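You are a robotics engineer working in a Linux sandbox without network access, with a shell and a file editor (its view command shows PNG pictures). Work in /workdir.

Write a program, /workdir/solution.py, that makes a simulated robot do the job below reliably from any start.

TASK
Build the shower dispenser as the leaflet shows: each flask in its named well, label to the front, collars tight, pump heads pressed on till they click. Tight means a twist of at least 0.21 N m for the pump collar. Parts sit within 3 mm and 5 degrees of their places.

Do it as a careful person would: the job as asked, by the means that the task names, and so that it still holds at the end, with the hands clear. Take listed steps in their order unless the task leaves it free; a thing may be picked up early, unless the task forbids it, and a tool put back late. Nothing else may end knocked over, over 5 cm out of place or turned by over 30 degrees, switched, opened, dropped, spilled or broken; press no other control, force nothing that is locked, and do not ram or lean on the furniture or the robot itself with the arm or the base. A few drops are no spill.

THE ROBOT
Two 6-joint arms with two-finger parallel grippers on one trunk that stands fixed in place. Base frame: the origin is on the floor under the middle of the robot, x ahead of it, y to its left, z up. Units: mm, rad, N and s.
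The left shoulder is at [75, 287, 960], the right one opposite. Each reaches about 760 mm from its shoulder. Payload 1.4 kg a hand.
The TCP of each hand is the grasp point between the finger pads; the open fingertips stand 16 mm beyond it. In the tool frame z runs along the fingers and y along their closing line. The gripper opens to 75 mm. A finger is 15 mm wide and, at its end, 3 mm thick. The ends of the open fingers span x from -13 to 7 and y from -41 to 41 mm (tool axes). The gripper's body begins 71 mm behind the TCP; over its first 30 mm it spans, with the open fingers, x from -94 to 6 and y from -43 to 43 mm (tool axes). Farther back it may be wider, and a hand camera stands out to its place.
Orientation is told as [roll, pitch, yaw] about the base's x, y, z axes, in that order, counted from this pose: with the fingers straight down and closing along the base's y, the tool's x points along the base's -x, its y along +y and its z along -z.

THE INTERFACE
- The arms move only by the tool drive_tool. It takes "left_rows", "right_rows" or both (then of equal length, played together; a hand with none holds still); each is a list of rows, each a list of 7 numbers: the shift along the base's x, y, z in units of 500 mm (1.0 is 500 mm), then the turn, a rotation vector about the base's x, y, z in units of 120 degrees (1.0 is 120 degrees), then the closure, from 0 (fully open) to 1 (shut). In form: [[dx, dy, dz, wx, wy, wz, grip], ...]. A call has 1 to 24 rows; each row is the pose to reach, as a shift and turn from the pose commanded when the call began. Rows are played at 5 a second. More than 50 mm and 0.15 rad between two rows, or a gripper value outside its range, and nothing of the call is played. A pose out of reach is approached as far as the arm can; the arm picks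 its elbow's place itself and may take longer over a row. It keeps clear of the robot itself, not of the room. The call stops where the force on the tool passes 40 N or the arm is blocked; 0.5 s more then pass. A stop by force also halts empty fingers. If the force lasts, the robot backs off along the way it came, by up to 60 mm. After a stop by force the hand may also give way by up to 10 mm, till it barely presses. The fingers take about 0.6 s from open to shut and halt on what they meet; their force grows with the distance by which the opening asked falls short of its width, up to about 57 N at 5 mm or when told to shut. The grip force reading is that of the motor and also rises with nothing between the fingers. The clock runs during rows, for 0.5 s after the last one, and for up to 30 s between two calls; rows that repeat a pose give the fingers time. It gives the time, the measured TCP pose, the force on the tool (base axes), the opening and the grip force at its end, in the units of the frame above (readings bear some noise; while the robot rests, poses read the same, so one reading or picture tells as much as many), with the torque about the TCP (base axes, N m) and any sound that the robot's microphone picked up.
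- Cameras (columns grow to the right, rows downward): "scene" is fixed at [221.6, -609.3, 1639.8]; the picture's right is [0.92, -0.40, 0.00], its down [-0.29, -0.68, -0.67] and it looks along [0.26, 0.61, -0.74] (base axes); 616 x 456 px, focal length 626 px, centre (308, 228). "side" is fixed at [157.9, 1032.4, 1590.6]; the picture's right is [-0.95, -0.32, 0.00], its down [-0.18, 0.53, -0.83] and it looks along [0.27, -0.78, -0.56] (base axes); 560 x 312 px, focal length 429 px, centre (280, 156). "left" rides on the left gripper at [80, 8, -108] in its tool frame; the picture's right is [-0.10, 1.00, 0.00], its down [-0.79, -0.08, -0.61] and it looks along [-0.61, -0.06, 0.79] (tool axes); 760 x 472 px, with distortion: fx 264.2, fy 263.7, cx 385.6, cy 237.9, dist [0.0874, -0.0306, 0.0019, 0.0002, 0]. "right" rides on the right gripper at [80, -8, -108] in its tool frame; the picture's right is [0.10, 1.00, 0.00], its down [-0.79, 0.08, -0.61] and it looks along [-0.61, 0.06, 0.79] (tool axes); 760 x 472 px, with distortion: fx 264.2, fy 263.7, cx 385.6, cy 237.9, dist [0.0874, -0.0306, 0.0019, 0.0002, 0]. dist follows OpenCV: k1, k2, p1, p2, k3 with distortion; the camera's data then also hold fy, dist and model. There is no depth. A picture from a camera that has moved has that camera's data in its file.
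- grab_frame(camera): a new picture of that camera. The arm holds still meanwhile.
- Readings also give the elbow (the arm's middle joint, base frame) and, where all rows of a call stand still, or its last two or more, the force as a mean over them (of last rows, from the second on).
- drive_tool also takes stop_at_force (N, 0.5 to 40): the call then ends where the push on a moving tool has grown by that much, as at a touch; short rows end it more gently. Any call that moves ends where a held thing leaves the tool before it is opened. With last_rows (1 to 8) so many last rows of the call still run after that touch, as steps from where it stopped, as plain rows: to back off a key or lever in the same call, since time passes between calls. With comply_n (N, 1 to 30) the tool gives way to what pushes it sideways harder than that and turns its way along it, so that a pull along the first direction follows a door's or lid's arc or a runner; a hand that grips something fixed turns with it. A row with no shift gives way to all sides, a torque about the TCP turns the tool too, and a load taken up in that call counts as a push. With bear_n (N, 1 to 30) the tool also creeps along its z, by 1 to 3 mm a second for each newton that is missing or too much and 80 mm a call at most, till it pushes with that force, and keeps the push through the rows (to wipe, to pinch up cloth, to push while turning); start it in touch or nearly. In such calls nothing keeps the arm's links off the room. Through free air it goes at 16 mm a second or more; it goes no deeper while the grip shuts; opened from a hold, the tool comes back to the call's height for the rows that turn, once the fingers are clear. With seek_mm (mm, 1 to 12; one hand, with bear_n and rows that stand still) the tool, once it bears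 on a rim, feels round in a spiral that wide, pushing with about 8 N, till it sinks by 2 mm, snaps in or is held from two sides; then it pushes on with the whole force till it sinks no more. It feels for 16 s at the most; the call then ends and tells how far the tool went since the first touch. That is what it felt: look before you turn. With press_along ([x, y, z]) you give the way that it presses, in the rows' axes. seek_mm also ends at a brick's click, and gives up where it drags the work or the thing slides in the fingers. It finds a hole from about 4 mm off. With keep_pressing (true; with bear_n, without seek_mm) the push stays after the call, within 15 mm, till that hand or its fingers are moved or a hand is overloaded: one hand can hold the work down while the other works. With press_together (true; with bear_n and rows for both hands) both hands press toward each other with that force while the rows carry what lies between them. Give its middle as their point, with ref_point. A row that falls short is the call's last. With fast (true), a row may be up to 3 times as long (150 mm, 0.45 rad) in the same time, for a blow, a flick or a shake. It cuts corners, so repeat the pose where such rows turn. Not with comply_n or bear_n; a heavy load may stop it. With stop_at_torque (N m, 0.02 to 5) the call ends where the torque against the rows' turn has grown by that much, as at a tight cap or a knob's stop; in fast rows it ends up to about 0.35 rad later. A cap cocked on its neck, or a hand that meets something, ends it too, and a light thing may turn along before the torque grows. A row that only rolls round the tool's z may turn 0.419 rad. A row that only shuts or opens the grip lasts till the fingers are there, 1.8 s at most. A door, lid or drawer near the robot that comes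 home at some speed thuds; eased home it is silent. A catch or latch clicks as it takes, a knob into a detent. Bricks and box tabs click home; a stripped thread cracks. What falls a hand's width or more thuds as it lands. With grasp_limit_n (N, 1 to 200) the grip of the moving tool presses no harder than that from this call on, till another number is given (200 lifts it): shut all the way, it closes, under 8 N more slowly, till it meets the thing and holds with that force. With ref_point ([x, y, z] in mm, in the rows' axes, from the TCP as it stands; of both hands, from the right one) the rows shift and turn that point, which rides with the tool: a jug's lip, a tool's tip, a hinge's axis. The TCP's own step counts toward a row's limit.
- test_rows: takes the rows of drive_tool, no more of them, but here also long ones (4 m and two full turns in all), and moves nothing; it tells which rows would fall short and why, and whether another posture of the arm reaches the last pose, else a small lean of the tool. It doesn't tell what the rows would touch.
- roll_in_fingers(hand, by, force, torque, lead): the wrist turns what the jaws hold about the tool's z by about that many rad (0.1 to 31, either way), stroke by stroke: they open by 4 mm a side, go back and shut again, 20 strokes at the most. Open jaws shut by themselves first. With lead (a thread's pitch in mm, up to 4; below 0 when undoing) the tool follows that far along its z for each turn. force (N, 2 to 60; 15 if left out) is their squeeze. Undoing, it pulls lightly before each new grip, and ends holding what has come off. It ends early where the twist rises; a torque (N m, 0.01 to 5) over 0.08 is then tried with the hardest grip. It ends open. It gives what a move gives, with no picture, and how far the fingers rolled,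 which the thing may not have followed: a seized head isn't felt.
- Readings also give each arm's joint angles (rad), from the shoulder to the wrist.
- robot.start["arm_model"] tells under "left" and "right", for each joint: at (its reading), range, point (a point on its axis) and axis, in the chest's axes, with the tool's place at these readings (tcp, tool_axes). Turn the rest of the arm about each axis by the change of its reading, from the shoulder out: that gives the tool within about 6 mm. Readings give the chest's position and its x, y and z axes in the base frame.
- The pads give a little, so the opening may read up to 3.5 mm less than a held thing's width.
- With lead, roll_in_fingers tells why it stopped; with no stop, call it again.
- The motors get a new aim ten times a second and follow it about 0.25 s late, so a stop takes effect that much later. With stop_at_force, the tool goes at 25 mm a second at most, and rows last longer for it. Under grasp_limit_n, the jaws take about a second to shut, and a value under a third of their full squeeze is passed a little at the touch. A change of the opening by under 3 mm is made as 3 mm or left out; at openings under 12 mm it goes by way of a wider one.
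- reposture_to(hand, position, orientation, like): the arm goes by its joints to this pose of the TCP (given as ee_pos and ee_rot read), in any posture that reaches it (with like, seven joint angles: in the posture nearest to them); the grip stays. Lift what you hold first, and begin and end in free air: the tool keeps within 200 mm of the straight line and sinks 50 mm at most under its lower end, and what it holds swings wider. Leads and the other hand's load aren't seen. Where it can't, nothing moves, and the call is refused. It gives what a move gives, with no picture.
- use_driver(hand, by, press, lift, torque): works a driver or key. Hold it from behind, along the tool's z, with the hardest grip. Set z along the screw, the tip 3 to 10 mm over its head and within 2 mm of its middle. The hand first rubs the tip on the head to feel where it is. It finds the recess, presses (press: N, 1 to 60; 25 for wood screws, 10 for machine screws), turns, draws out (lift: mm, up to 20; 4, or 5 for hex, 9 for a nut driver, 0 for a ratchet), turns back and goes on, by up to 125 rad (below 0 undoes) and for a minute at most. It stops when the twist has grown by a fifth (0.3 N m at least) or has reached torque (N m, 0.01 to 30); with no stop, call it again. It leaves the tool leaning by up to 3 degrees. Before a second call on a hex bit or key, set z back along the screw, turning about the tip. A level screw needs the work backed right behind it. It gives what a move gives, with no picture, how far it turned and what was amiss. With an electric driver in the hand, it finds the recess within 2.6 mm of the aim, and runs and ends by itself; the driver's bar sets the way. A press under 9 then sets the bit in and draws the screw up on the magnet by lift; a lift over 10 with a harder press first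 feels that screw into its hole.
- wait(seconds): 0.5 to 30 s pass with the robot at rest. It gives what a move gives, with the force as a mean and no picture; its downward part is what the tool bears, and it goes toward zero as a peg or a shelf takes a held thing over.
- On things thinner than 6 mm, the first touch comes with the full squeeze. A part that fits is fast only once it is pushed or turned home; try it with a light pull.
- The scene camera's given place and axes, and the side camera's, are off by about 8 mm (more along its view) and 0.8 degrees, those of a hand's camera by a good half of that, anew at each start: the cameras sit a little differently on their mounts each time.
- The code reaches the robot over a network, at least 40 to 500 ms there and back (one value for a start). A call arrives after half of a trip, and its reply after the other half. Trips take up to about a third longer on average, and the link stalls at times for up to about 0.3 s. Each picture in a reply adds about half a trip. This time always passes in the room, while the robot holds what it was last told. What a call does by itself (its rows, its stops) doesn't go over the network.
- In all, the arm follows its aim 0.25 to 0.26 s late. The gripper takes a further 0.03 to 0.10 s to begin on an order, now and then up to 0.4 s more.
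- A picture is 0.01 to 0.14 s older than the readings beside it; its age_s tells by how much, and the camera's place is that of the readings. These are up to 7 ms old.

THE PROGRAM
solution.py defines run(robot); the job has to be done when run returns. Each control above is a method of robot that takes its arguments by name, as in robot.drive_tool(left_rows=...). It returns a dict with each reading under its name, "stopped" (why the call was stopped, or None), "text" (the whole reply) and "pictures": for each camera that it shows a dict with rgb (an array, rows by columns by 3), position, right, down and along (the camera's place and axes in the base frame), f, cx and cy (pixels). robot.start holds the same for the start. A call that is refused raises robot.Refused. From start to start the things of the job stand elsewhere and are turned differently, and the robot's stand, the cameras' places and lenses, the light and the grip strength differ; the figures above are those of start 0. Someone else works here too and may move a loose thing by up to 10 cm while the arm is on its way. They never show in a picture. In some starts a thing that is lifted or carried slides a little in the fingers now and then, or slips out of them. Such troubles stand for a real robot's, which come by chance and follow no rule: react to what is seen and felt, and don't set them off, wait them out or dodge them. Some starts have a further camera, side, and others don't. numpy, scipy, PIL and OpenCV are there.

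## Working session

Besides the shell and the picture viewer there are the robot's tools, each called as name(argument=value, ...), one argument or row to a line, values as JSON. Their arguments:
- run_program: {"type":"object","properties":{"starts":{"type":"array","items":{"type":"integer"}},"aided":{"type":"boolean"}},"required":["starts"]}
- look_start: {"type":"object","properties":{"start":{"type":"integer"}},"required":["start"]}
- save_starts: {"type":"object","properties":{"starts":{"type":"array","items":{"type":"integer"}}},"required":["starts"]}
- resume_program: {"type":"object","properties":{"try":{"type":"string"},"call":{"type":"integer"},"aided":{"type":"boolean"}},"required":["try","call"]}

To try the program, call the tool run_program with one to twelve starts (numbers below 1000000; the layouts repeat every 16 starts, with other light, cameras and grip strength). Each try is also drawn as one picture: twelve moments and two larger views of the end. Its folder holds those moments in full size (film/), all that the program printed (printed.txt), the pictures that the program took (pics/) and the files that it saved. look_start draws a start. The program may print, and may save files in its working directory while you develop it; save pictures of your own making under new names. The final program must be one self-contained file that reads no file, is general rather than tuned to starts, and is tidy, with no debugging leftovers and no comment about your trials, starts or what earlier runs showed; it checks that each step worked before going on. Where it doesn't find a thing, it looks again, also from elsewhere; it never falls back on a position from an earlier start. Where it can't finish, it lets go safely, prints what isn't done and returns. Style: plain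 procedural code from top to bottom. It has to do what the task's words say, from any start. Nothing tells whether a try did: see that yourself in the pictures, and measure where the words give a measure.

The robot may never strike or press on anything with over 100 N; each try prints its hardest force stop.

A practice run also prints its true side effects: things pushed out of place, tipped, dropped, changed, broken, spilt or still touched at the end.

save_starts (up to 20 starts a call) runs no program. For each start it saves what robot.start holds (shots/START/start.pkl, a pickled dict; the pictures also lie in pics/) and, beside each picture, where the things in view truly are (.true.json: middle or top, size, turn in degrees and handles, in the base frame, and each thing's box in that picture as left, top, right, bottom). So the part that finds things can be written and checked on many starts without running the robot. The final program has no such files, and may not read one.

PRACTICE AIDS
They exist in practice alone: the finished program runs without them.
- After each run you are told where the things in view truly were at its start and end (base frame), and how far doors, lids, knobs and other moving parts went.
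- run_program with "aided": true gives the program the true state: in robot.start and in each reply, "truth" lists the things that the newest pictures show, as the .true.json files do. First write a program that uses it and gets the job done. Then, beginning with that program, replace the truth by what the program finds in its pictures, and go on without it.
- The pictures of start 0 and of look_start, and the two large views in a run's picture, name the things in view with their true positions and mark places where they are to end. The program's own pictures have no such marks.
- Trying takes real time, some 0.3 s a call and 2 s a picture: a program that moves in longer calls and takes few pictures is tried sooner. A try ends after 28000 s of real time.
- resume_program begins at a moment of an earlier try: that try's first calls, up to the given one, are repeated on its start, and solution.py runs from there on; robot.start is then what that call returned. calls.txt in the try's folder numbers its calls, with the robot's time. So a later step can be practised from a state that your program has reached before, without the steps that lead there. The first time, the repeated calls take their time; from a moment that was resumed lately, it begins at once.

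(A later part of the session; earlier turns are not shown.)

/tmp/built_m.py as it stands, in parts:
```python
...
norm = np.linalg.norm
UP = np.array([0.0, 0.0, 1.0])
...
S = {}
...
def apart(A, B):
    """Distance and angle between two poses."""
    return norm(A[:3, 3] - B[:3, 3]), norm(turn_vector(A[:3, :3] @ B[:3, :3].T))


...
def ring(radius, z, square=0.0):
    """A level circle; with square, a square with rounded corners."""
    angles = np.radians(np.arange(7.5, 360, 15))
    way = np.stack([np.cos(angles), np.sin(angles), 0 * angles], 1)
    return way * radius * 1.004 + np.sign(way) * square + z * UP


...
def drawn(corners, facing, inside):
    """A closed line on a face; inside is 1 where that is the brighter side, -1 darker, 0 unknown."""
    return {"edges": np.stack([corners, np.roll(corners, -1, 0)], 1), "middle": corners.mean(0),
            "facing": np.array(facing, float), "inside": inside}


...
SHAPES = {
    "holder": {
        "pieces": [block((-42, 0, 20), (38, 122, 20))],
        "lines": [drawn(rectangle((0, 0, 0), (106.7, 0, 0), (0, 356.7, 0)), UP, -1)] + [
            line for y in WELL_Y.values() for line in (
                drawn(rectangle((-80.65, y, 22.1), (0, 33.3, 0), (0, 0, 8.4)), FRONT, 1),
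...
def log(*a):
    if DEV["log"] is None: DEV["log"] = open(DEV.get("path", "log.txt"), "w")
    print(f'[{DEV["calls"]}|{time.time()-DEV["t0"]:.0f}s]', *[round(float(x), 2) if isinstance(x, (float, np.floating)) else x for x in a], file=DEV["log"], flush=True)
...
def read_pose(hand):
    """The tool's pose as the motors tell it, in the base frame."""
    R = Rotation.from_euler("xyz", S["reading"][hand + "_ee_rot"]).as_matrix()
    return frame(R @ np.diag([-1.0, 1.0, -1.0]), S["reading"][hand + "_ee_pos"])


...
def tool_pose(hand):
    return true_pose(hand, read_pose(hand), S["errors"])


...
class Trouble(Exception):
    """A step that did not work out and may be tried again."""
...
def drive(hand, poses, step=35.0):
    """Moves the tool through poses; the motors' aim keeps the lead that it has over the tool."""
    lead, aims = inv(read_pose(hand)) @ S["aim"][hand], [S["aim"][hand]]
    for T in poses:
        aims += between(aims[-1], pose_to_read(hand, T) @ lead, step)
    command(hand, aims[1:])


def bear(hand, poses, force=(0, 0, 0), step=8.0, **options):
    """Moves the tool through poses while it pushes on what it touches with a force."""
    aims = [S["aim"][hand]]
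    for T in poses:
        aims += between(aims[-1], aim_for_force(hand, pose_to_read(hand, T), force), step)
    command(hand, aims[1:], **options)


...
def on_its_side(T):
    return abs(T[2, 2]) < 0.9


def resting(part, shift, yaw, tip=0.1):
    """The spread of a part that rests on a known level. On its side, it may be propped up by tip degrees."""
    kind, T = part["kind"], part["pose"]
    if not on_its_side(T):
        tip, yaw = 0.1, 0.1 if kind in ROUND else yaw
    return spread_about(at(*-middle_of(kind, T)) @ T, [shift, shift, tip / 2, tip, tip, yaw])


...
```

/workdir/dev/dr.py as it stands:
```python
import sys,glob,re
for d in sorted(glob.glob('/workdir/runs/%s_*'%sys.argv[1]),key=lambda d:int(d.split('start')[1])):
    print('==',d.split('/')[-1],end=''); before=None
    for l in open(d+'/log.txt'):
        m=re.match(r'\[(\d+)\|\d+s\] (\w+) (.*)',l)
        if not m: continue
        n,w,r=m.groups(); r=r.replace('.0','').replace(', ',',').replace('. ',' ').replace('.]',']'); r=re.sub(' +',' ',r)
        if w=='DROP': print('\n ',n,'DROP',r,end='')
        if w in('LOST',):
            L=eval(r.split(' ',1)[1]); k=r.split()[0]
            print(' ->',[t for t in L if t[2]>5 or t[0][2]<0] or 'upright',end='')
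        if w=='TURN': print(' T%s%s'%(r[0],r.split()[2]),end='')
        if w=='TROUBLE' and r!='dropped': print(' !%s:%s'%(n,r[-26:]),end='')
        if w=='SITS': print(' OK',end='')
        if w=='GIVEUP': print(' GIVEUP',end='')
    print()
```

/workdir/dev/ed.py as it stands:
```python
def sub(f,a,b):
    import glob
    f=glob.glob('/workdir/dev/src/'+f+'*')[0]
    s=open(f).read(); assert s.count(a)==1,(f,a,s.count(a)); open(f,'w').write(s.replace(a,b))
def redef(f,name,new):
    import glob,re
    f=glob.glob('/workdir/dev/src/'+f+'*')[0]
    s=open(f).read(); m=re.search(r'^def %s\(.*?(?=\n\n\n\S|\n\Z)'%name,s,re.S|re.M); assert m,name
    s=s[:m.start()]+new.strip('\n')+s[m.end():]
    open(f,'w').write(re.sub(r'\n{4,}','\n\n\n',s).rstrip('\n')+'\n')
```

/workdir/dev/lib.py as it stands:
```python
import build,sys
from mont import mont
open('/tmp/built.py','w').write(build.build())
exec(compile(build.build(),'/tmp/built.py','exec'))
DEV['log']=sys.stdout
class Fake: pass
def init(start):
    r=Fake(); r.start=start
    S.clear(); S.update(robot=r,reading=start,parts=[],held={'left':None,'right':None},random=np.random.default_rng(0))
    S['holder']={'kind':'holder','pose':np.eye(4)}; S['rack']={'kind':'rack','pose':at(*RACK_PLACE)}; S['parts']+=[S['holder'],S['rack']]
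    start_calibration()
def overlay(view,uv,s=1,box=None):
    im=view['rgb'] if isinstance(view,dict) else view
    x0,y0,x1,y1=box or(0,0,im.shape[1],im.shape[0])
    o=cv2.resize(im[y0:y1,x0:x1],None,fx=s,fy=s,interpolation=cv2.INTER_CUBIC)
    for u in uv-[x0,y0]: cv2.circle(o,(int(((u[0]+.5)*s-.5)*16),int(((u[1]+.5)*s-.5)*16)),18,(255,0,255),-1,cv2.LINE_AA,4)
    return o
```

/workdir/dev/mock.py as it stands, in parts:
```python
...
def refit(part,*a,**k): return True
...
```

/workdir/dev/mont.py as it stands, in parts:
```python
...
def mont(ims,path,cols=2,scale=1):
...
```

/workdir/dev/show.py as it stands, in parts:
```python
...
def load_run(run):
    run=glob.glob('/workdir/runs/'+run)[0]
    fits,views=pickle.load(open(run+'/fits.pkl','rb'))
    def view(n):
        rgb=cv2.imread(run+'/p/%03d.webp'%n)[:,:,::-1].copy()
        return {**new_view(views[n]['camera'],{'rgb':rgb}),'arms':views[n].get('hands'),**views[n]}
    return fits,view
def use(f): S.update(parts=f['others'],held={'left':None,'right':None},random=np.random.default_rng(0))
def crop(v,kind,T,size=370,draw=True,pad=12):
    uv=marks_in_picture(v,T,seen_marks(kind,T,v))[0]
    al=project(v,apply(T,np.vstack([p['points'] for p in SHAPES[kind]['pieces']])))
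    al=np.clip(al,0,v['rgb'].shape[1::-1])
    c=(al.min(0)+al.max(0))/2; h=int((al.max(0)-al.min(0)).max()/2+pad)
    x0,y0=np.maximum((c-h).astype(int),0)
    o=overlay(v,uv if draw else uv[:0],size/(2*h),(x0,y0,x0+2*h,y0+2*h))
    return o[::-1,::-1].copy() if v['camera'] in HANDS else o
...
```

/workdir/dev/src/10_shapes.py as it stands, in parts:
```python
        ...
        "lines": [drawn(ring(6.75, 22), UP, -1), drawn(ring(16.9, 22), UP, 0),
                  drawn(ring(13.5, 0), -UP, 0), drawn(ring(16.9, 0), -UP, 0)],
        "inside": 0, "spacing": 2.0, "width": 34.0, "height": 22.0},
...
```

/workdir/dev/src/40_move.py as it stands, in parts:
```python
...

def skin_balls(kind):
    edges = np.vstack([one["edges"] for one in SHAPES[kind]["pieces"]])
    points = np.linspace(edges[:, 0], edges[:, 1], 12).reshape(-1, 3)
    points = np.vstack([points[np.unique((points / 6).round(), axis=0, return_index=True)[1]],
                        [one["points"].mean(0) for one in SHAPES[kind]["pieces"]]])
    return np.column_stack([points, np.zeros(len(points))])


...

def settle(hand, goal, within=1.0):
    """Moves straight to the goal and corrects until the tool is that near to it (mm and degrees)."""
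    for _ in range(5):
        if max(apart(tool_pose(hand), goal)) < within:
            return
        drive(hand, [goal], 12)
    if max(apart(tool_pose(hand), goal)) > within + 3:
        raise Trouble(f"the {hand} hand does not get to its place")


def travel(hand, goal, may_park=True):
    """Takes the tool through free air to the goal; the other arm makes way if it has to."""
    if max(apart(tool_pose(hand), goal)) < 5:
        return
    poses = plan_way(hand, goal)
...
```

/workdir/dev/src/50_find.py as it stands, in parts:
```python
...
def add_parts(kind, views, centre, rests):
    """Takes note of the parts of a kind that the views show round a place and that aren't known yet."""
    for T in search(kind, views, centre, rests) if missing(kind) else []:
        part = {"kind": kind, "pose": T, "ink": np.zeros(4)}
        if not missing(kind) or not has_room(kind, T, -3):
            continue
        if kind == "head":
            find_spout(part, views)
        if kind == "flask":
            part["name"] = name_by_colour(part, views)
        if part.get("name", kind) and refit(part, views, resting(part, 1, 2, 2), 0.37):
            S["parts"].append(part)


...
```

```bash
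cd /workdir/dev; cat t_m.py; python t_m.py 2>&1 | cut -c1-250 | head -40; grep -h "search" ../runs/016_*/log.txt | grep -vE '^\[(7|8|15|16)\|' | ./lg | cut -c1-190 | awk 'NR%2==0' | head -50
```

```text
from lib import *
import glob,collections
D=collections.defaultdict(list)
for run in sorted(glob.glob('/workdir/runs/01[45]_*')):
    fits,views=pickle.load(open(run+'/fits.pkl','rb'))
    for k,f in enumerate(fits):
        cat=(f['kind'],'held' if f['held'] else 'seat' if abs(f['T'][1,3])<100 and abs(f['T'][0,3]+40)<8 else 'loose',min(len(f['views']),3))
        D[cat].append((round(float(f['match']),2),run[-11:].replace('_start','_').split('/')[-1],k))
for c in sorted(D):
    m=np.array([x[0] for x in D[c]]); print(c,len(m),np.percentile(m,[5,25,50,95]).round(2),' '.join('%.2f@%s#%d'%x for x in sorted(D[c])[:5]))
('collar', 'held', 1) 1 [0.45 0.45 0.45 0.45] 0.45@014_31#56
('collar', 'held', 2) 242 [0.33 0.41 0.48 0.6 ] 0.25@015_31#55 0.27@015_31#56 0.29@015_18#46 0.29@015_18#47 0.29@015_18#60
('collar', 'loose', 1) 150 [0.31 0.4  0.45 0.56] 0.12@014_18#50 0.25@015_41#75 0.25@015_41#87 0.26@015_41#81 0.28@015_31#62
('collar', 'loose', 2) 117 [0.08 0.13 0.16 0.29] 0.05@014_26#272 0.06@014_26#277 0.07@014_26#231 0.07@014_26#276 0.07@014_26#278
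('collar', 'loose', 3) 61 [0.38 0.47 0.52 0.62] 0.29@014_20#10 0.30@014_26#16 0.32@014_20#11 0.38@015_41#12 0.39@014_31#63
('collar', 'seat', 1) 720 [0.26 0.31 0.34 0.41] 0.19@015_39#80 0.20@015_21#65 0.22@015_39#93 0.23@014_18#107 0.23@014_26#330
('collar', 'seat', 2) 71 [0.39 0.45 0.48 0.56] 0.25@015_18#50 0.35@014_26#316 0.37@015_18#51 0.39@014_20#82 0.39@015_29#70
('flask', 'held', 1) 6 [0.38 0.41 0.45 0.55] 0.38@015_41#32 0.40@015_26#25 0.43@015_41#25 0.47@015_29#25 0.51@014_26#35
('flask', 'held', 2) 122 [0.37 0.41 0.48 0.57] 0.29@015_41#37 0.30@015_38#16 0.34@015_38#15 0.35@014_31#6 0.36@015_26#31
('flask', 'loose', 1) 169 [0.41 0.47 0.52 0.66] 0.35@014_21#5 0.38@015_26#26 0.38@015_38#14 0.38@015_41#33 0.39@015_21#14
('flask', 'loose', 2) 14 [0.14 0.15 0.17 0.4 ] 0.13@014_24#20 0.14@014_24#22 0.14@014_24#24 0.15@014_24#19 0.15@014_24#21
('flask', 'loose', 3) 60 [0.52 0.56 0.6  0.72] 0.48@015_34#2 0.49@015_38#2 0.52@015_26#2 0.52@015_32#2 0.53@014_24#2
('flask', 'seat', 2) 205 [0.38 0.47 0.51 0.59] 0.23@014_33#110 0.25@015_18#118 0.28@014_18#132 0.32@014_26#216 0.32@014_26#364
('head', 'held', 1) 4 [0.42 0.57 0.64 0.66] 0.38@014_18#143 0.64@015_20#98 0.64@015_20#109 0.66@014_4#99
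('head', 'held', 2) 193 [0.32 0.4  0.46 0.64] 0.18@014_20#122 0.22@015_35#93 0.23@015_35#92 0.26@014_20#123 0.26@015_35#94
('head', 'loose', 1) 142 [0.36 0.51 0.61 0.73] 0.28@014_31#129 0.33@015_38#93 0.34@014_18#121 0.34@015_20#112 0.34@015_34#94
('head', 'loose', 2) 25 [0.05 0.1  0.15 0.55] 0.00@014_20#170 0.05@014_20#149 0.07@014_20#151 0.08@014_20#143 0.09@014_20#150
('head', 'loose', 3) 106 [0.26 0.55 0.6  0.71] 0.25@015_39#120 0.26@015_39#111 0.26@015_39#112 0.26@015_39#121 0.26@015_39#130
('head', 'seat', 1) 1 [0.17 0.17 0.17 0.17] 0.17@014_20#138
('head', 'seat', 2) 64 [0.37 0.45 0.55 0.73] 0.27@014_20#130 0.33@014_20#131 0.35@015_26#100 0.37@015_20#95 0.40@014_31#134
('head', 'seat', 3) 4 [0.26 0.27 0.28 0.29] 0.26@015_34#109 0.27@015_34#115 0.28@015_34#104 0.29@015_34#112
('rack', 'loose', 3) 53 [0.44 0.59 0.65 0.74] 0.40@014_20#6 0.42@014_20#15 0.43@014_20#141 0.45@014_20#0 0.45@014_26#19
('stem', 'held', 2) 115 [0.39 0.42 0.45 0.52] 0.36@015_26#45 0.36@015_26#46 0.38@015_32#41 0.38@015_35#41 0.39@014_26#220
('stem', 'loose', 1) 138 [0.36 0.4  0.44 0.55] 0.31@014_31#22 0.32@014_30#38 0.32@014_31#28 0.32@015_31#33 0.33@015_32#30
('stem', 'loose', 2) 158 [0.11 0.14 0.17 0.28] 0.09@014_26#158 0.09@014_26#159 0.10@014_26#116 0.10@014_26#126 0.10@014_26#144
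('stem', 'loose', 3) 87 [0.3  0.44 0.5  0.59] 0.25@014_26#13 0.28@014_26#9 0.29@014_20#2 0.29@014_26#17 0.29@014_26#20
('stem', 'seat', 1) 69 [0.31 0.35 0.4  0.47] 0.25@014_21#112 0.31@014_18#125 0.31@014_18#133 0.31@014_30#116 0.31@014_31#146
('stem', 'seat', 2) 69 [0.39 0.45 0.48 0.55] 0.38@014_31#26 0.39@014_26#212 0.39@015_29#42 0.39@015_31#37 0.40@014_27#20
[89] search flask [(-84,296,21,-90,90,0.34),(-84,320,22,90,89,0.33),(134,261,18,89,91,0.32),(134,230,18,-87,92,0.32),(133,273,19,89,90,0.32),(-58,71,64,-89,92,0.3)]
[105] search flask [(134,2,16,-91,89,0.33),(-84,297,22,-90,90,0.31),(-45,52,62,-90,91,0.28),(-55,2,99,1,0,0.27),(-61,83,67,91,88,0.23),(-41,97,65,-100,92,0.22)]
[149] search flask [(133,299,19,-88,92,0.3),(133,318,18,86,95,0.3),(14,136,35,-89,83,0.28),(17,147,27,-89,84,0.27),(19,161,29,100,95,0.26),(16,164,27,91,96,0.26)]
[166] search flask [(131,323,22,90,90,0.36),(132,348,21,87,93,0.34),(132,241,20,-88,92,0.34),(-83,296,20,-90,90,0.33),(131,308,22,-89,91,0.33),(133,330,18,90,90,0.33)]
[207] search stem [(-77,36,16,-88,90,0.39),(9,10,20,-82,104,0.32),(-110,-265,-5,-93,93,0.28),(90,-116,15,91,89,0.28),(97,-78,10,101,83,0.28),(97,-151,10,-102,82,0.28)]
[223] search stem [(109,-5,2,90,90,0.32),(-116,294,9,84,105,0.31),(-116,-32,8,86,104,0.29),(-116,243,8,-86,104,0.29),(-113,261,-4,97,83,0.29),(-111,218,-2,93,91,0.28)]
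[239] search stem [(102,359,3,-1,88,0.34),(42,364,-1,1,88,0.31),(-113,221,0,97,83,0.3),(-42,363,-2,1,89,0.3),(-14,363,-1,180,88,0.29),(-53,363,-1,1,87,0.29)]
[321] search collar [(67,-317,19,62,83,0.3),(67,-317,18,-119,97,0.29),(73,-317,15,125,89,0.28),(-67,-317,18,49,82,0.27),(74,-314,16,-165,101,0.27),(-68,-318,20,-121,98,0.26)]
[337] search collar [(-63,-200,51,0,0,0.62),(-63,-200,51,0,180,0.46),(66,-321,21,93,83,0.32),(-61,-191,59,-102,78,0.31),(-79,-196,15,90,84,0.29),(-9,1,57,93,88,0.28)]
[389] search collar [(-58,-238,11,0,180,0.55),(-58,-238,11,0,0,0.5),(65,-317,21,63,81,0.31),(65,-317,21,-117,98,0.29),(1,-317,17,58,82,0.28),(74,-314,15,-166,104,0.26)]
[88] search flask [(26,197,59,72,0,0.63),(-85,282,22,90,90,0.34),(139,72,13,90,89,0.31),(38,231,25,72,89,0.3),(139,121,13,-90,89,0.29),(10,202,25,-16,92,0.28)]
[225] search stem [(-90,-112,10,102,85,0.67),(-90,-112,10,102,85,0.67),(-95,-114,16,94,94,0.41),(-94,-112,15,86,102,0.4),(-112,-260,-4,-96,84,0.38),(-110,45,-1,91,89,0.38)]
[89] search flask [(1,156,59,0,0,0.61),(134,275,18,89,90,0.37),(133,224,19,-89,91,0.37),(133,256,19,-90,90,0.35),(133,265,18,-90,90,0.34),(-147,227,9,-91,89,0.32)]
[232] search stem [(-186,-180,-3,-169,84,0.55),(-186,-180,-3,-169,84,0.55),(-186,-180,-3,-168,84,0.54),(-185,-182,1,-170,89,0.47),(-110,-280,-6,-97,84,0.4),(-112,-154,-5,-95,86,0.4)]
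[87] search flask [(20,218,59,4,0,0.59),(20,218,59,4,0,0.59),(-86,285,23,90,90,0.35),(-43,385,15,1,90,0.32),(134,301,17,92,89,0.3),(20,254,28,90,86,0.29)]
[179] search stem [(110,-30,2,89,90,0.39),(110,-30,2,89,90,0.39),(110,-71,1,88,91,0.35),(111,-71,1,88,91,0.35),(110,-73,2,-90,90,0.34),(104,-268,8,-96,83,0.33)]
[39] search flask [(2,385,16,0,90,0.31),(4,385,16,180,91,0.31),(14,385,16,0,90,0.3),(-50,384,16,1,91,0.3),(143,121,8,87,93,0.29),(-83,275,21,90,90,0.29)]
[55] search flask [(140,15,11,91,89,0.3),(140,49,12,92,89,0.29),(139,11,12,-98,86,0.29),(-43,84,62,90,90,0.27),(-43,-23,61,90,92,0.26),(-43,-0,62,-89,97,0.26)]
[71] search flask [(-82,319,20,90,90,0.29),(137,323,17,102,83,0.29),(137,326,16,102,83,0.29),(140,304,15,-79,97,0.28),(138,329,17,-90,89,0.27),(36,385,15,1,93,0.26)]
[105] search flask [(-30,208,25,80,90,0.68),(-30,208,25,80,90,0.68),(-30,208,25,80,90,0.67),(-30,208,25,80,90,0.67),(-30,208,25,80,90,0.67),(-33,189,25,-100,90,0.56)]
[271] search stem [(110,-134,2,-90,89,0.37),(110,1,2,89,90,0.37),(-16,-80,45,-104,80,0.34),(111,-48,2,88,89,0.31),(-110,-80,-3,91,95,0.3),(109,-149,4,-91,86,0.3)]
[421] search collar [(-58,-265,11,0,0,0.7),(-7,-155,11,0,180,0.53),(-58,-265,11,0,180,0.52),(-7,-155,11,0,0,0.47),(4,-318,16,130,85,0.31),(72,-318,16,-53,96,0.29)]
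[472] search collar [(-7,-155,11,0,180,0.56),(-7,-155,11,0,0,0.53),(70,-322,21,112,83,0.29),(7,-316,14,126,86,0.29),(2,-318,18,65,82,0.29),(73,-318,16,-58,96,0.28)]
[530] search collar [(-7,-155,11,0,180,0.55),(-7,-155,11,0,0,0.51),(-7,-157,13,173,90,0.33),(-12,-156,12,29,91,0.33),(51,-274,14,116,87,0.31),(56,-270,14,21,85,0.3)]
[99] search flask [(26,256,59,1,0,0.63),(26,256,59,1,0,0.63),(62,258,25,3,89,0.37),(139,139,13,82,96,0.35),(-47,147,21,0,90,0.34),(136,105,16,84,96,0.33)]
[245] search stem [(-165,-197,1,-169,92,0.56),(-165,-197,1,-169,92,0.55),(-113,-159,-4,-95,86,0.4),(-17,-113,64,72,100,0.33),(-82,-19,13,-94,79,0.31),(-111,-170,5,-92,83,0.31)]
[299] search stem [(-164,-195,1,-169,93,0.53),(-164,-195,1,-169,93,0.53),(-164,-195,1,-169,93,0.53),(-164,-195,1,-169,93,0.52),(-79,-42,18,-91,87,0.39),(-114,-118,-2,-99,81,0.34)]
[354] search stem [(-164,-195,1,-169,93,0.53),(-164,-195,1,-169,92,0.52),(-164,-195,1,-169,92,0.52),(-164,-195,1,-170,92,0.49),(-113,-115,-4,-97,83,0.39),(-110,-285,8,-97,83,0.3)]
[47] search flask [(-85,199,23,90,91,0.29),(-64,203,59,0,0,0.27),(-83,67,22,-89,91,0.26),(-84,182,23,-91,88,0.25),(-87,34,22,84,86,0.24),(-29,203,26,1,89,0.23)]
[63] search flask [(136,355,16,92,90,0.31),(135,324,17,87,92,0.3),(-85,266,25,-93,84,0.25),(80,275,18,89,89,0.23),(-65,204,59,-1,0,0.22),(-113,201,47,49,0,0.22)]
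[79] search flask [(-15,-333,20,180,91,0.32),(5,-333,20,0,90,0.32),(46,-333,20,-180,90,0.3),(59,-333,20,0,90,0.29),(-6,-232,22,-180,90,0.29),(-84,-316,22,-90,91,0.27)]
[96] search flask [(-84,204,22,90,90,0.29),(-84,185,22,-90,90,0.28),(81,257,21,89,87,0.26),(81,257,21,89,87,0.26),(81,238,19,-91,92,0.26),(84,273,22,90,90,0.25)]
[112] search flask [(-12,-182,62,0,90,0.35),(-39,-183,63,-1,88,0.34),(-71,-181,61,0,90,0.33),(-40,34,62,89,91,0.33),(-58,-184,63,180,91,0.31),(-39,-63,62,89,91,0.28)]
[40] search flask [(62,109,25,-20,90,0.59),(62,109,25,-20,90,0.58),(62,109,25,-20,90,0.58),(62,109,26,-20,90,0.58),(43,115,25,160,90,0.47),(43,116,25,160,90,0.46)]
[138] search flask [(-61,305,25,90,90,0.53),(-61,305,25,90,90,0.53),(-61,305,25,90,90,0.53),(-61,305,25,90,90,0.52),(-61,305,25,90,90,0.52),(-61,286,25,-90,90,0.41)]
[274] search stem [(-40,-265,10,-65,84,0.58),(-40,-265,10,-65,84,0.57),(-42,-267,13,-57,93,0.39),(99,-232,2,102,82,0.32),(-30,-278,7,-63,87,0.31),(-112,-105,-4,94,87,0.31)]
[62] search flask [(19,340,25,100,90,0.66),(19,340,25,101,90,0.65),(19,340,25,101,90,0.65),(-81,197,59,15,0,0.59),(49,163,25,-46,90,0.57),(49,163,25,-46,90,0.57)]
[142] search flask [(-60,251,25,121,89,0.53),(-60,251,25,121,89,0.52),(-60,251,25,121,89,0.52),(-60,251,25,121,89,0.52),(-51,235,25,-59,90,0.44),(-50,235,25,-59,90,0.43)]
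[103] search flask [(22,237,59,2,0,0.61),(22,237,59,2,0,0.61),(58,238,26,1,88,0.33),(23,202,26,-88,90,0.31),(-81,293,18,-90,90,0.3),(133,82,19,-89,92,0.28)]
[200] search stem [(109,-127,2,90,89,0.34),(110,-27,-6,90,90,0.32),(110,-174,2,89,90,0.31),(110,-123,-5,-90,89,0.3),(-112,-158,-6,95,82,0.29),(-112,-153,-5,-96,81,0.29)]
[39] search flask [(-64,312,59,1,0,0.62),(-64,312,59,91,0,0.62),(144,212,9,89,92,0.3),(145,90,8,90,89,0.28),(-64,347,24,90,92,0.27),(143,141,10,90,91,0.27)]
[166] search stem [(-167,-191,2,-178,92,0.61),(-168,-191,2,-178,92,0.61),(-168,-191,2,-178,92,0.61),(-168,-191,2,-178,92,0.61),(-164,-191,2,-178,92,0.5),(-108,-109,-2,89,93,0.29)]
[251] search stem [(-165,-190,2,-179,92,0.65),(-165,-190,2,-179,92,0.65),(-165,-190,2,-179,92,0.65),(-165,-190,2,-179,92,0.62),(46,-60,10,79,85,0.55),(46,-60,10,79,85,0.55)]
[39] search flask [(-66,284,25,91,90,0.58),(-66,284,25,91,90,0.58),(-66,284,25,91,90,0.58),(-66,265,26,-90,89,0.51),(-66,265,26,-90,89,0.51),(-66,265,26,-90,89,0.51)]
[55] search flask [(-48,-33,66,-90,88,0.41),(136,-48,15,-89,91,0.38),(-48,-14,66,90,91,0.37),(-48,-14,65,90,91,0.37),(-48,68,66,90,90,0.34),(-48,48,66,-90,90,0.34)]
[138] search flask [(142,264,21,23,99,0.7),(142,264,21,23,99,0.69),(142,264,21,23,99,0.69),(142,264,21,23,99,0.69),(141,264,21,23,99,0.64),(124,256,24,-157,81,0.6)]
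[159] search flask [(142,263,21,24,99,0.72),(142,263,21,24,99,0.72),(142,263,21,24,99,0.71),(142,264,21,24,99,0.71),(-6,221,35,-75,91,0.68),(124,255,24,-156,81,0.63)]
```

```bash
cd /workdir/dev; grep -E "search collar.*180" ../runs/016_*/log.txt | cut -c1-110; cat show.py; python dr.py 016 | grep -E "collar|head|==" | cut -c1-330
```

```text
../runs/016_start0/log.txt:[337|2689s] search collar [(-63.0, -200.0, 51.0, 0, 0, 0.62), (-63.0, -200.0, 51.0,
../runs/016_start0/log.txt:[389|2857s] search collar [(-58.0, -238.0, 11.0, 0, 180, 0.55), (-58.0, -238.0, 11.
../runs/016_start14/log.txt:[374|2240s] search collar [(-7.0, -155.0, 11.0, 0, 180, 0.58), (-7.0, -155.0, 11.0
../runs/016_start14/log.txt:[421|2367s] search collar [(-58.0, -265.0, 11.0, 0, 0, 0.7), (-7.0, -155.0, 11.0, 
../runs/016_start14/log.txt:[472|2535s] search collar [(-7.0, -155.0, 11.0, 0, 180, 0.56), (-7.0, -155.0, 11.0
../runs/016_start14/log.txt:[530|2778s] search collar [(-7.0, -155.0, 11.0, 0, 180, 0.55), (-7.0, -155.0, 11.0
from lib import *
import glob
def load_run(run):
    run=glob.glob('/workdir/runs/'+run)[0]
    fits,views=pickle.load(open(run+'/fits.pkl','rb'))
    def view(n):
        rgb=cv2.imread(run+'/p/%03d.webp'%n)[:,:,::-1].copy()
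        return {**new_view(views[n]['camera'],{'rgb':rgb}),'arms':views[n].get('hands'),**views[n]}
    return fits,view
def use(f): S.update(parts=f['others'],held={'left':None,'right':None},random=np.random.default_rng(0))
def crop(v,kind,T,size=370,draw=True,pad=12):
    uv=marks_in_picture(v,T,seen_marks(kind,T,v))[0]
    al=project(v,apply(T,np.vstack([p['points'] for p in SHAPES[kind]['pieces']])))
    al=np.clip(al,0,v['rgb'].shape[1::-1])
    c=(al.min(0)+al.max(0))/2; h=int((al.max(0)-al.min(0)).max()/2+pad)
    x0,y0=np.maximum((c-h).astype(int),0)
    o=overlay(v,uv if draw else uv[:0],size/(2*h),(x0,y0,x0+2*h,y0+2*h))
    return o[::-1,::-1].copy() if v['camera'] in HANDS else o
if __name__=='__main__':
    ims=[]; pad=int(os.environ.get('PAD',12))
    for a in sys.argv[1:]:
        run,ks=a.split(':'); fits,view=load_run(run)
        for k in ks.split(','):
            f=fits[int(k)]; use(f)
            for n in f['views']:
                o=crop(view(n),f['kind'],f['T'],pad=pad); cv2.putText(o,'%s #%s p%d %.2f'%(run,k,n,f['match']),(3,14),0,.5,(0,255,255)); ims.append(o)
    mont(ims,'/workdir/v/a.png',min(4,len(ims)))
== 016_start0
  308 DROP collar 4 11 [ -60 -156 163] !309:slipped out of the fingers -> upright OK
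  376 DROP head 4 12 [ -56 -202 156] !377:slipped out of the fingers -> [([-79, -278, 14], 120, 180)] OK
== 016_start1
== 016_start2
== 016_start3
== 016_start4
== 016_start5
== 016_start6
== 016_start7
== 016_start8
== 016_start11
== 016_start12
== 016_start14
  361 DROP collar 5 16 [ -26 -123 171] !362:slipped out of the fingers -> [([-7, -156, 11], 145, 180)] OK
  408 DROP collar 2 13 [ -57 -210 100] !409:slipped out of the fingers -> [([-7, -156, 11], 145, 180)] OK
  459 DROP head 3 17 [ -62 -231 129] !460:slipped out of the fingers -> upright OK
  517 DROP head 3 15 [ 42 -232 110] !518:slipped out of the fingers -> [([41.8, -275, 9], -31, 74)] OK
```

```bash
cd /workdir/dev; grep -E "^\[(374|389)\|.*fit#" ../runs/016_start14/log.txt ../runs/016_start0/log.txt | cut -c1-150; ./seg 016_start0 376 470 ' cal | ink |^\[[0-9]*\|[0-9]*s\] +[lr] |watch|stage|neck' | cut -c1-220 | head -40
```

```text
../runs/016_start14/log.txt:[374|2227s]   fit#120 head [128, 129, 130, 131, 132] dx [ 0.  -0.   0.   0.   0.  -0.1] -> [ -63.2 -320.4    0.1    0.    
../runs/016_start14/log.txt:[374|2227s]   fit#121 head [128, 129, 130, 131, 132] dx [ 0.1 -0.   0.   0.   0.   0. ] -> [  73.2 -320.3    0.1    0.1   
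../runs/016_start14/log.txt:[374|2227s]   fit#122 head [128, 129, 130, 131, 132] dx [ 0.1 -0.   0.   0.   0.   0.1] -> [   4.9 -320.3    0.1    0.1   
../runs/016_start14/log.txt:[374|2227s]   fit#123 collar [128, 129, 130, 131, 132] dx [ 0.   0.1  0.   0.  -0.   0. ] -> [  58.4 -255.     0.1   -0.1 
../runs/016_start14/log.txt:[374|2227s]   fit#124 collar [128, 129, 130, 131, 132] dx [-0.1  0.   0.   0.  -0.   0. ] -> [ -59.1 -266.3    0.1   -0.2 
../runs/016_start14/log.txt:[374|2227s]   fit#125 rack [128, 129, 130, 131, 132] dx [-0.  -0.   0.1  0.  -0.   0. ] -> [  -9.9 -190.     0.2   -0.1   
../runs/016_start14/log.txt:[374|2240s]   fit#126 collar [128, 129, 130, 131, 132] dx [-0.  0.  0.  0. -0.  0.] -> [  -7.2 -155.4   22.     0.    -0. 
../runs/016_start14/log.txt:[389|2288s]   fit#130 collar [137, 138] dx [-0.4 -0.4 -0.2 -0.7  0.7 -0. ] -> [-38.6  80.5 146.5   0.8   0.8   0.3] 0.49
../runs/016_start0/log.txt:[389|2799s]   fit#164 head [158, 159, 160, 161, 162] dx [-0.2  0.1  0.   0.   0.   0. ] -> [   5.1 -320.4    0.1    0.    -
../runs/016_start0/log.txt:[389|2800s]   fit#165 head [158, 159, 160, 161, 162] dx [-0.2  0.   0.   0.   0.   0.1] -> [  73.3 -320.2    0.1    0.    -
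../runs/016_start0/log.txt:[389|2800s]   fit#166 collar [158, 159, 160, 161, 162] dx [-0.1  0.   0.   0.  -0.  -0. ] -> [  -9.8 -255.2    0.1   -0.2  
../runs/016_start0/log.txt:[389|2800s]   fit#167 collar [158, 159, 160, 161, 162] dx [ 1.7 -0.6  0.   0.  -0.  -0. ] -> [ -61.4 -200.8   40.    -0.1  
../runs/016_start0/log.txt:[389|2800s]   fit#168 rack [158, 159, 160, 161, 162] dx [-0.  -0.   0.1  0.  -0.   0. ] -> [  -9.9 -190.     0.3   -0.1   -
../runs/016_start0/log.txt:[389|2845s]   fit#169 head [158, 159, 160, 161, 162] dx [-0.  0. -0. -0.  0.  0.] -> [ -73.8 -288.9   29.     0.    -0.   1
../runs/016_start0/log.txt:[389|2857s]   fit#170 collar [158, 159, 160, 161, 162] dx [ 0. -0. -0.  0. -0.  0.] -> [ -57.6 -238.2   22.     0.    -0.  
[376] DROP head 4 12 [-56 -202 156]
[377] TROUBLE a part slipped out of the fingers
[377] CHECKPOINT fit the shower gel head call 377
[378] LOST head [([-79,-278,14],120,180),([-5,-320,14],0,0),([63,-319,14],0,0)]
[389] fit#164 head [158,159,160,161,162] dx [-0.2 0.1 0 0 0 0] -> [5.1 -320.4 0.1 0 -0 0.2] 0.63
[389] fit#165 head [158,159,160,161,162] dx [-0.2 0 0 0 0 0.1] -> [73.3 -320.2 0.1 0 -0 -0.5] 0.62
[389] fit#166 collar [158,159,160,161,162] dx [-0.1 0 0 0 -0 -0] -> [-9.8 -255.2 0.1 -0.2 -0 -0] 0.67
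[389] fit#167 collar [158,159,160,161,162] dx [1.7 -0.6 0 0 -0 -0] -> [-61.4 -200.8 40 -0.1 -0 0] 0.14
[389] fit#168 rack [158,159,160,161,162] dx [-0 -0 0.1 0 -0 0] -> [-9.9 -190 0.3 -0.1 -0.1 0.1] 0.71
[389] search head [(-74,-289,15,120,180,0.66),(73,-320,15,-1,0,0.61),(-70,-287,9,-51,69,0.39),(-70,-287,9,-45,69,0.38),(8,-317,14,-1,180,0.28),(76,-319,16,11,71,0.27)]
[389] spout [(120,0.66),(-61,0.55),(-86,0.54),(88,0.51),(60,0.5)]
[389] fit#169 head [158,159,160,161,162] dx [-0 0 -0 -0 0 0] -> [-73.8 -288.9 29 0 -0 120] 0.66
[389] search collar [(-58,-238,11,0,180,0.55),(-58,-238,11,0,0,0.5),(65,-317,21,63,81,0.31),(65,-317,21,-117,98,0.29),(1,-317,17,58,82,0.28),(74,-314,15,-166,104,0.26)]
[389] fit#170 collar [158,159,160,161,162] dx [0 -0 -0 0 -0 0] -> [-57.6 -238.2 22 0 -0 -0] 0.55
[389] STOCK [('stem',138,-159,-52),('head',5,-320,0),('head',73,-320,0),('head',-74,-289,120),('collar',-10,-255,0),('collar',-58,-238,0)]
[389] grip right shower gel head 40.04
[389] TAKE head right 30 30
[392] fit#171 head [163] dx [0.1 0.2 -0 0 -0 -0.1] -> [73.4 -320 0.1 0 -0 -0.5] 0.68
[394] fit#172 head [164] dx [-0.4 -0.1 -0 0 -0 0.5] -> [73.1 -320.1 0.1 0 -0 -0] 0.68
[400] fit#173 head [165,166] dx [0.7 0.4 0 0.4 -0.7 -0.3] -> [-41.5 -77.7 169.5 -0.5 0.6 -0] 0.73
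[400] fit#174 flask [165,166] dx [-0.7 -0 0 -0 -0 0.6] -> [-40.1 -80.8 7.9 0.3 0.1 -0.4] 0.55
[404] fit#175 head [167,168] dx [-0.2 -0.2 0.1 -0.1 0.1 0.1] -> [-39.3 -79.7 168.2 -0.2 0 -0.5] 0.73
[409] fit#176 head [169,170] dx [0 -0 -0 -0 -0 0] -> [-39.9 -81 155.5 0 -0.2 -0.3] 0.73
[409] LEFT 1.5 [-39.9 -80.71] [([-51,-81,170],0,1)]
[410] PRESS 8 [0 0 0] [([-51,-81,163],0,0)]
[411] PRESS 14 [0.12 0.3 3] [([-51,-81,162],0,1)]
[412] PRESS 18 [-0.36 -0.3 2.82] [([-51,-81,159],0,0)]
[418] fit#177 head [171,172] dx [0.2 -0.9 -0.4 0.2 -0.2 -0.6] -> [-39.9 -80.9 145.4 -0.2 -0.2 -0.8] 0.74
[418] SITS head [0.15 -0.94 -8.63 0.19 -0.18 -0.61] [([-51,-81,160],0,0)]
[421] CHECKPOINT end call 421
```

```bash
cd /workdir/dev; cat > t_c.py <<'E'
from show import *
ims=[]
for run,k in (('016_start14',126),('016_start0',170)):
    fits,view=load_run(run); f=fits[k]; use(f)
    for n in f['views'][-3:]:
        ims.append(crop(view(n),f['kind'],f['T'],pad=5,draw=False,size=330))
    ims.append(crop(view(n),f['kind'],f['T'],pad=5,size=330))
mont(ims,'/workdir/v/a.png',4)
E
python t_c.py
```

```text
(no output)
```

View /workdir/v/a.png

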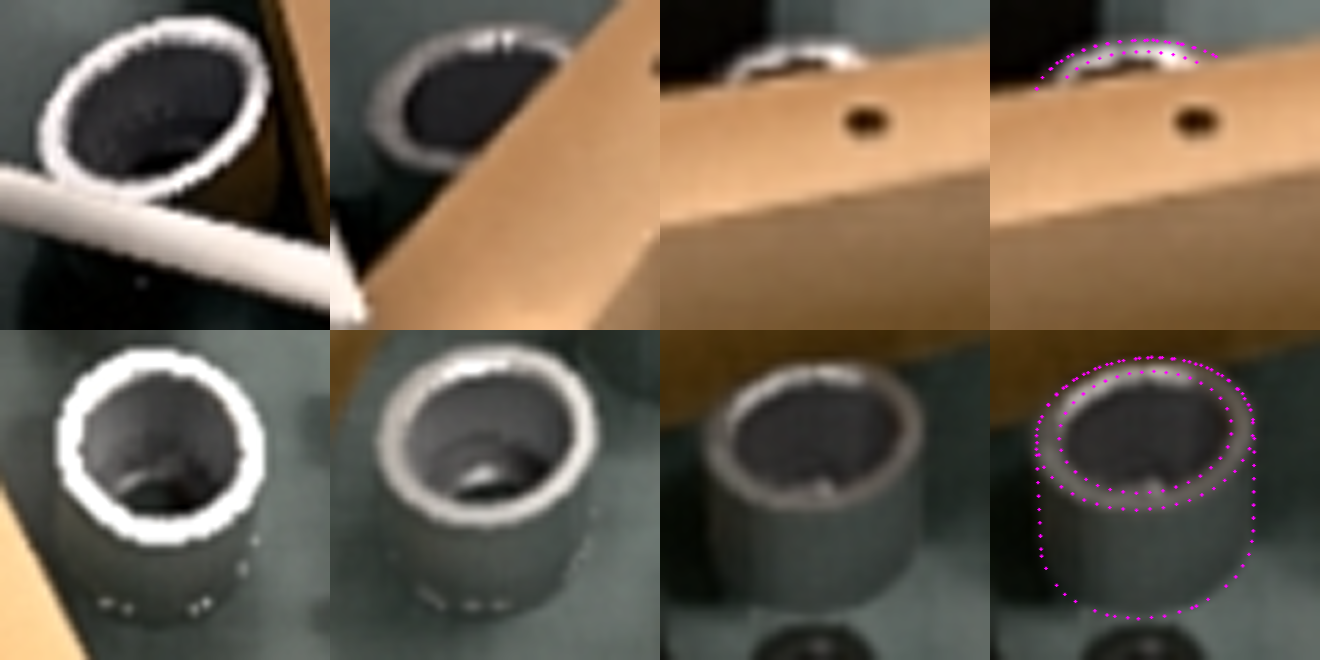

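```bash
cd /workdir/dev; cp -r src src_old5; cat > /tmp/e.py <<'E'
import sys; sys.path.insert(0,'/workdir/dev')
from ed import *
sub('10','drawn(ring(13.5, 0), -UP, 0)','drawn(ring(13.5, 0), -UP, -1)')
sub('50','''        if part.get("name", kind) and refit(part, views, resting(part, 1, 2, 2), 0.37):''',
'''        # Any straight edge looks like half of a long part that lies along it.
        least = 0.45 if on_its_side(T) and SHAPES[kind]["height"] > 100 else 0.37
        if part.get("name", kind) and refit(part, views, resting(part, 1, 2, 2), least):''')
redef('40','settle','''
def settle(hand, goal, within=1.0):
    """Moves straight to the goal and corrects until the tool is that near to it (mm and degrees)."""
    start = tool_pose(hand)
    for _ in range(5):
        if max(apart(tool_pose(hand), goal)) < within:
            return
        drive(hand, [goal], 12)
        if apart(S["aim"][hand], read_pose(hand))[0] > 12:
            bear(hand, [start], step=12)
            raise Trouble(f"something is in the way of the {hand} hand")
    if max(apart(tool_pose(hand), goal)) > within + 3:
        raise Trouble(f"the {hand} hand does not get to its place")
''')
redef('40','skin_balls','''
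def skin_balls(kind, spacing=6):
    edges = np.vstack([one["edges"] for one in SHAPES[kind]["pieces"]])
    points = np.linspace(edges[:, 0], edges[:, 1], int(72 / spacing)).reshape(-1, 3)
    points = np.vstack([points[np.unique((points / spacing).round(), axis=0, return_index=True)[1]],
                        [one["points"].mean(0) for one in SHAPES[kind]["pieces"]]])
    return np.column_stack([points, np.zeros(len(points))])
''')
E
python /tmp/e.py
cat > t_lag.py <<'E'
import glob,re,sys
import numpy as np
# lag of moves in free air (not lowering / pressing / screwing)
out=[]
for d in sorted(glob.glob('/workdir/runs/01[5-6]_*')):
    L=open(d+'/log.txt').read().split('\n'); step=''
    for i,l in enumerate(L):
        if 'CHECKPOINT' in l: step=l
        m=re.match(r'\[(\d+)\|\d+s\]\s+([lr]) (\d+) at \[(.*?)\] az (\S+) ln (\S+) lag \[(.*?)\] F \[(.*?)\] Tz \S+ w (\S+) (\d+)',l)
        if m and 'fit the' in step and not any(w in L[i+1] for w in ('stage','PRESS','LEFT')) and 'stage' not in L[i-1] and 'PRESS' not in L[i-1]:
            out.append((round(np.linalg.norm(np.array(m[7].split(),float)[:3]),1),d[-11:],m[1],m[9]))
n=np.array([o[0] for o in out]); print(len(n),np.percentile(n,[50,90,99,99.9])); print([(float(a),*b) for a,*b in sorted(out)[-22:]])
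E
python t_lag.py
```

```text
4583 [ 1.4     2.7     4.518  22.7276]
[(5.3, '015_start41', '253', '75.0'), (5.4, '015_start41', '364', '32.2'), (5.5, '015_start41', '214', '25.0'), (5.5, '015_start41', '304', '51.0'), (5.6, '015_start18', '582', '40.5'), (5.6, '015_start35', '470', '26.7'), (5.6, '015_start35', '533', '39.6'), (5.6, '015_start41', '190', '12.0'), (5.9, '015_start35', '513', '26.7'), (6.1, '015_start35', '491', '26.7'), (6.2, '015_start41', '126', '48.2'), (6.2, '015_start41', '192', '12.0'), (6.5, '015_start35', '490', '26.7'), (7.7, '/016_start0', '139', '61.3'), (8.8, '015_start41', '129', '48.2'), (13.4, '/016_start8', '82', '66.7'), (19.3, '/016_start8', '79', '66.4'), (27.5, '/016_start8', '81', '66.2'), (35.0, '/016_start1', '233', '11.8'), (37.9, '/016_start8', '80', '65.9'), (153.1, '015_start39', '554', '0.0'), (267.5, '015_start34', '510', '0.0')]
```

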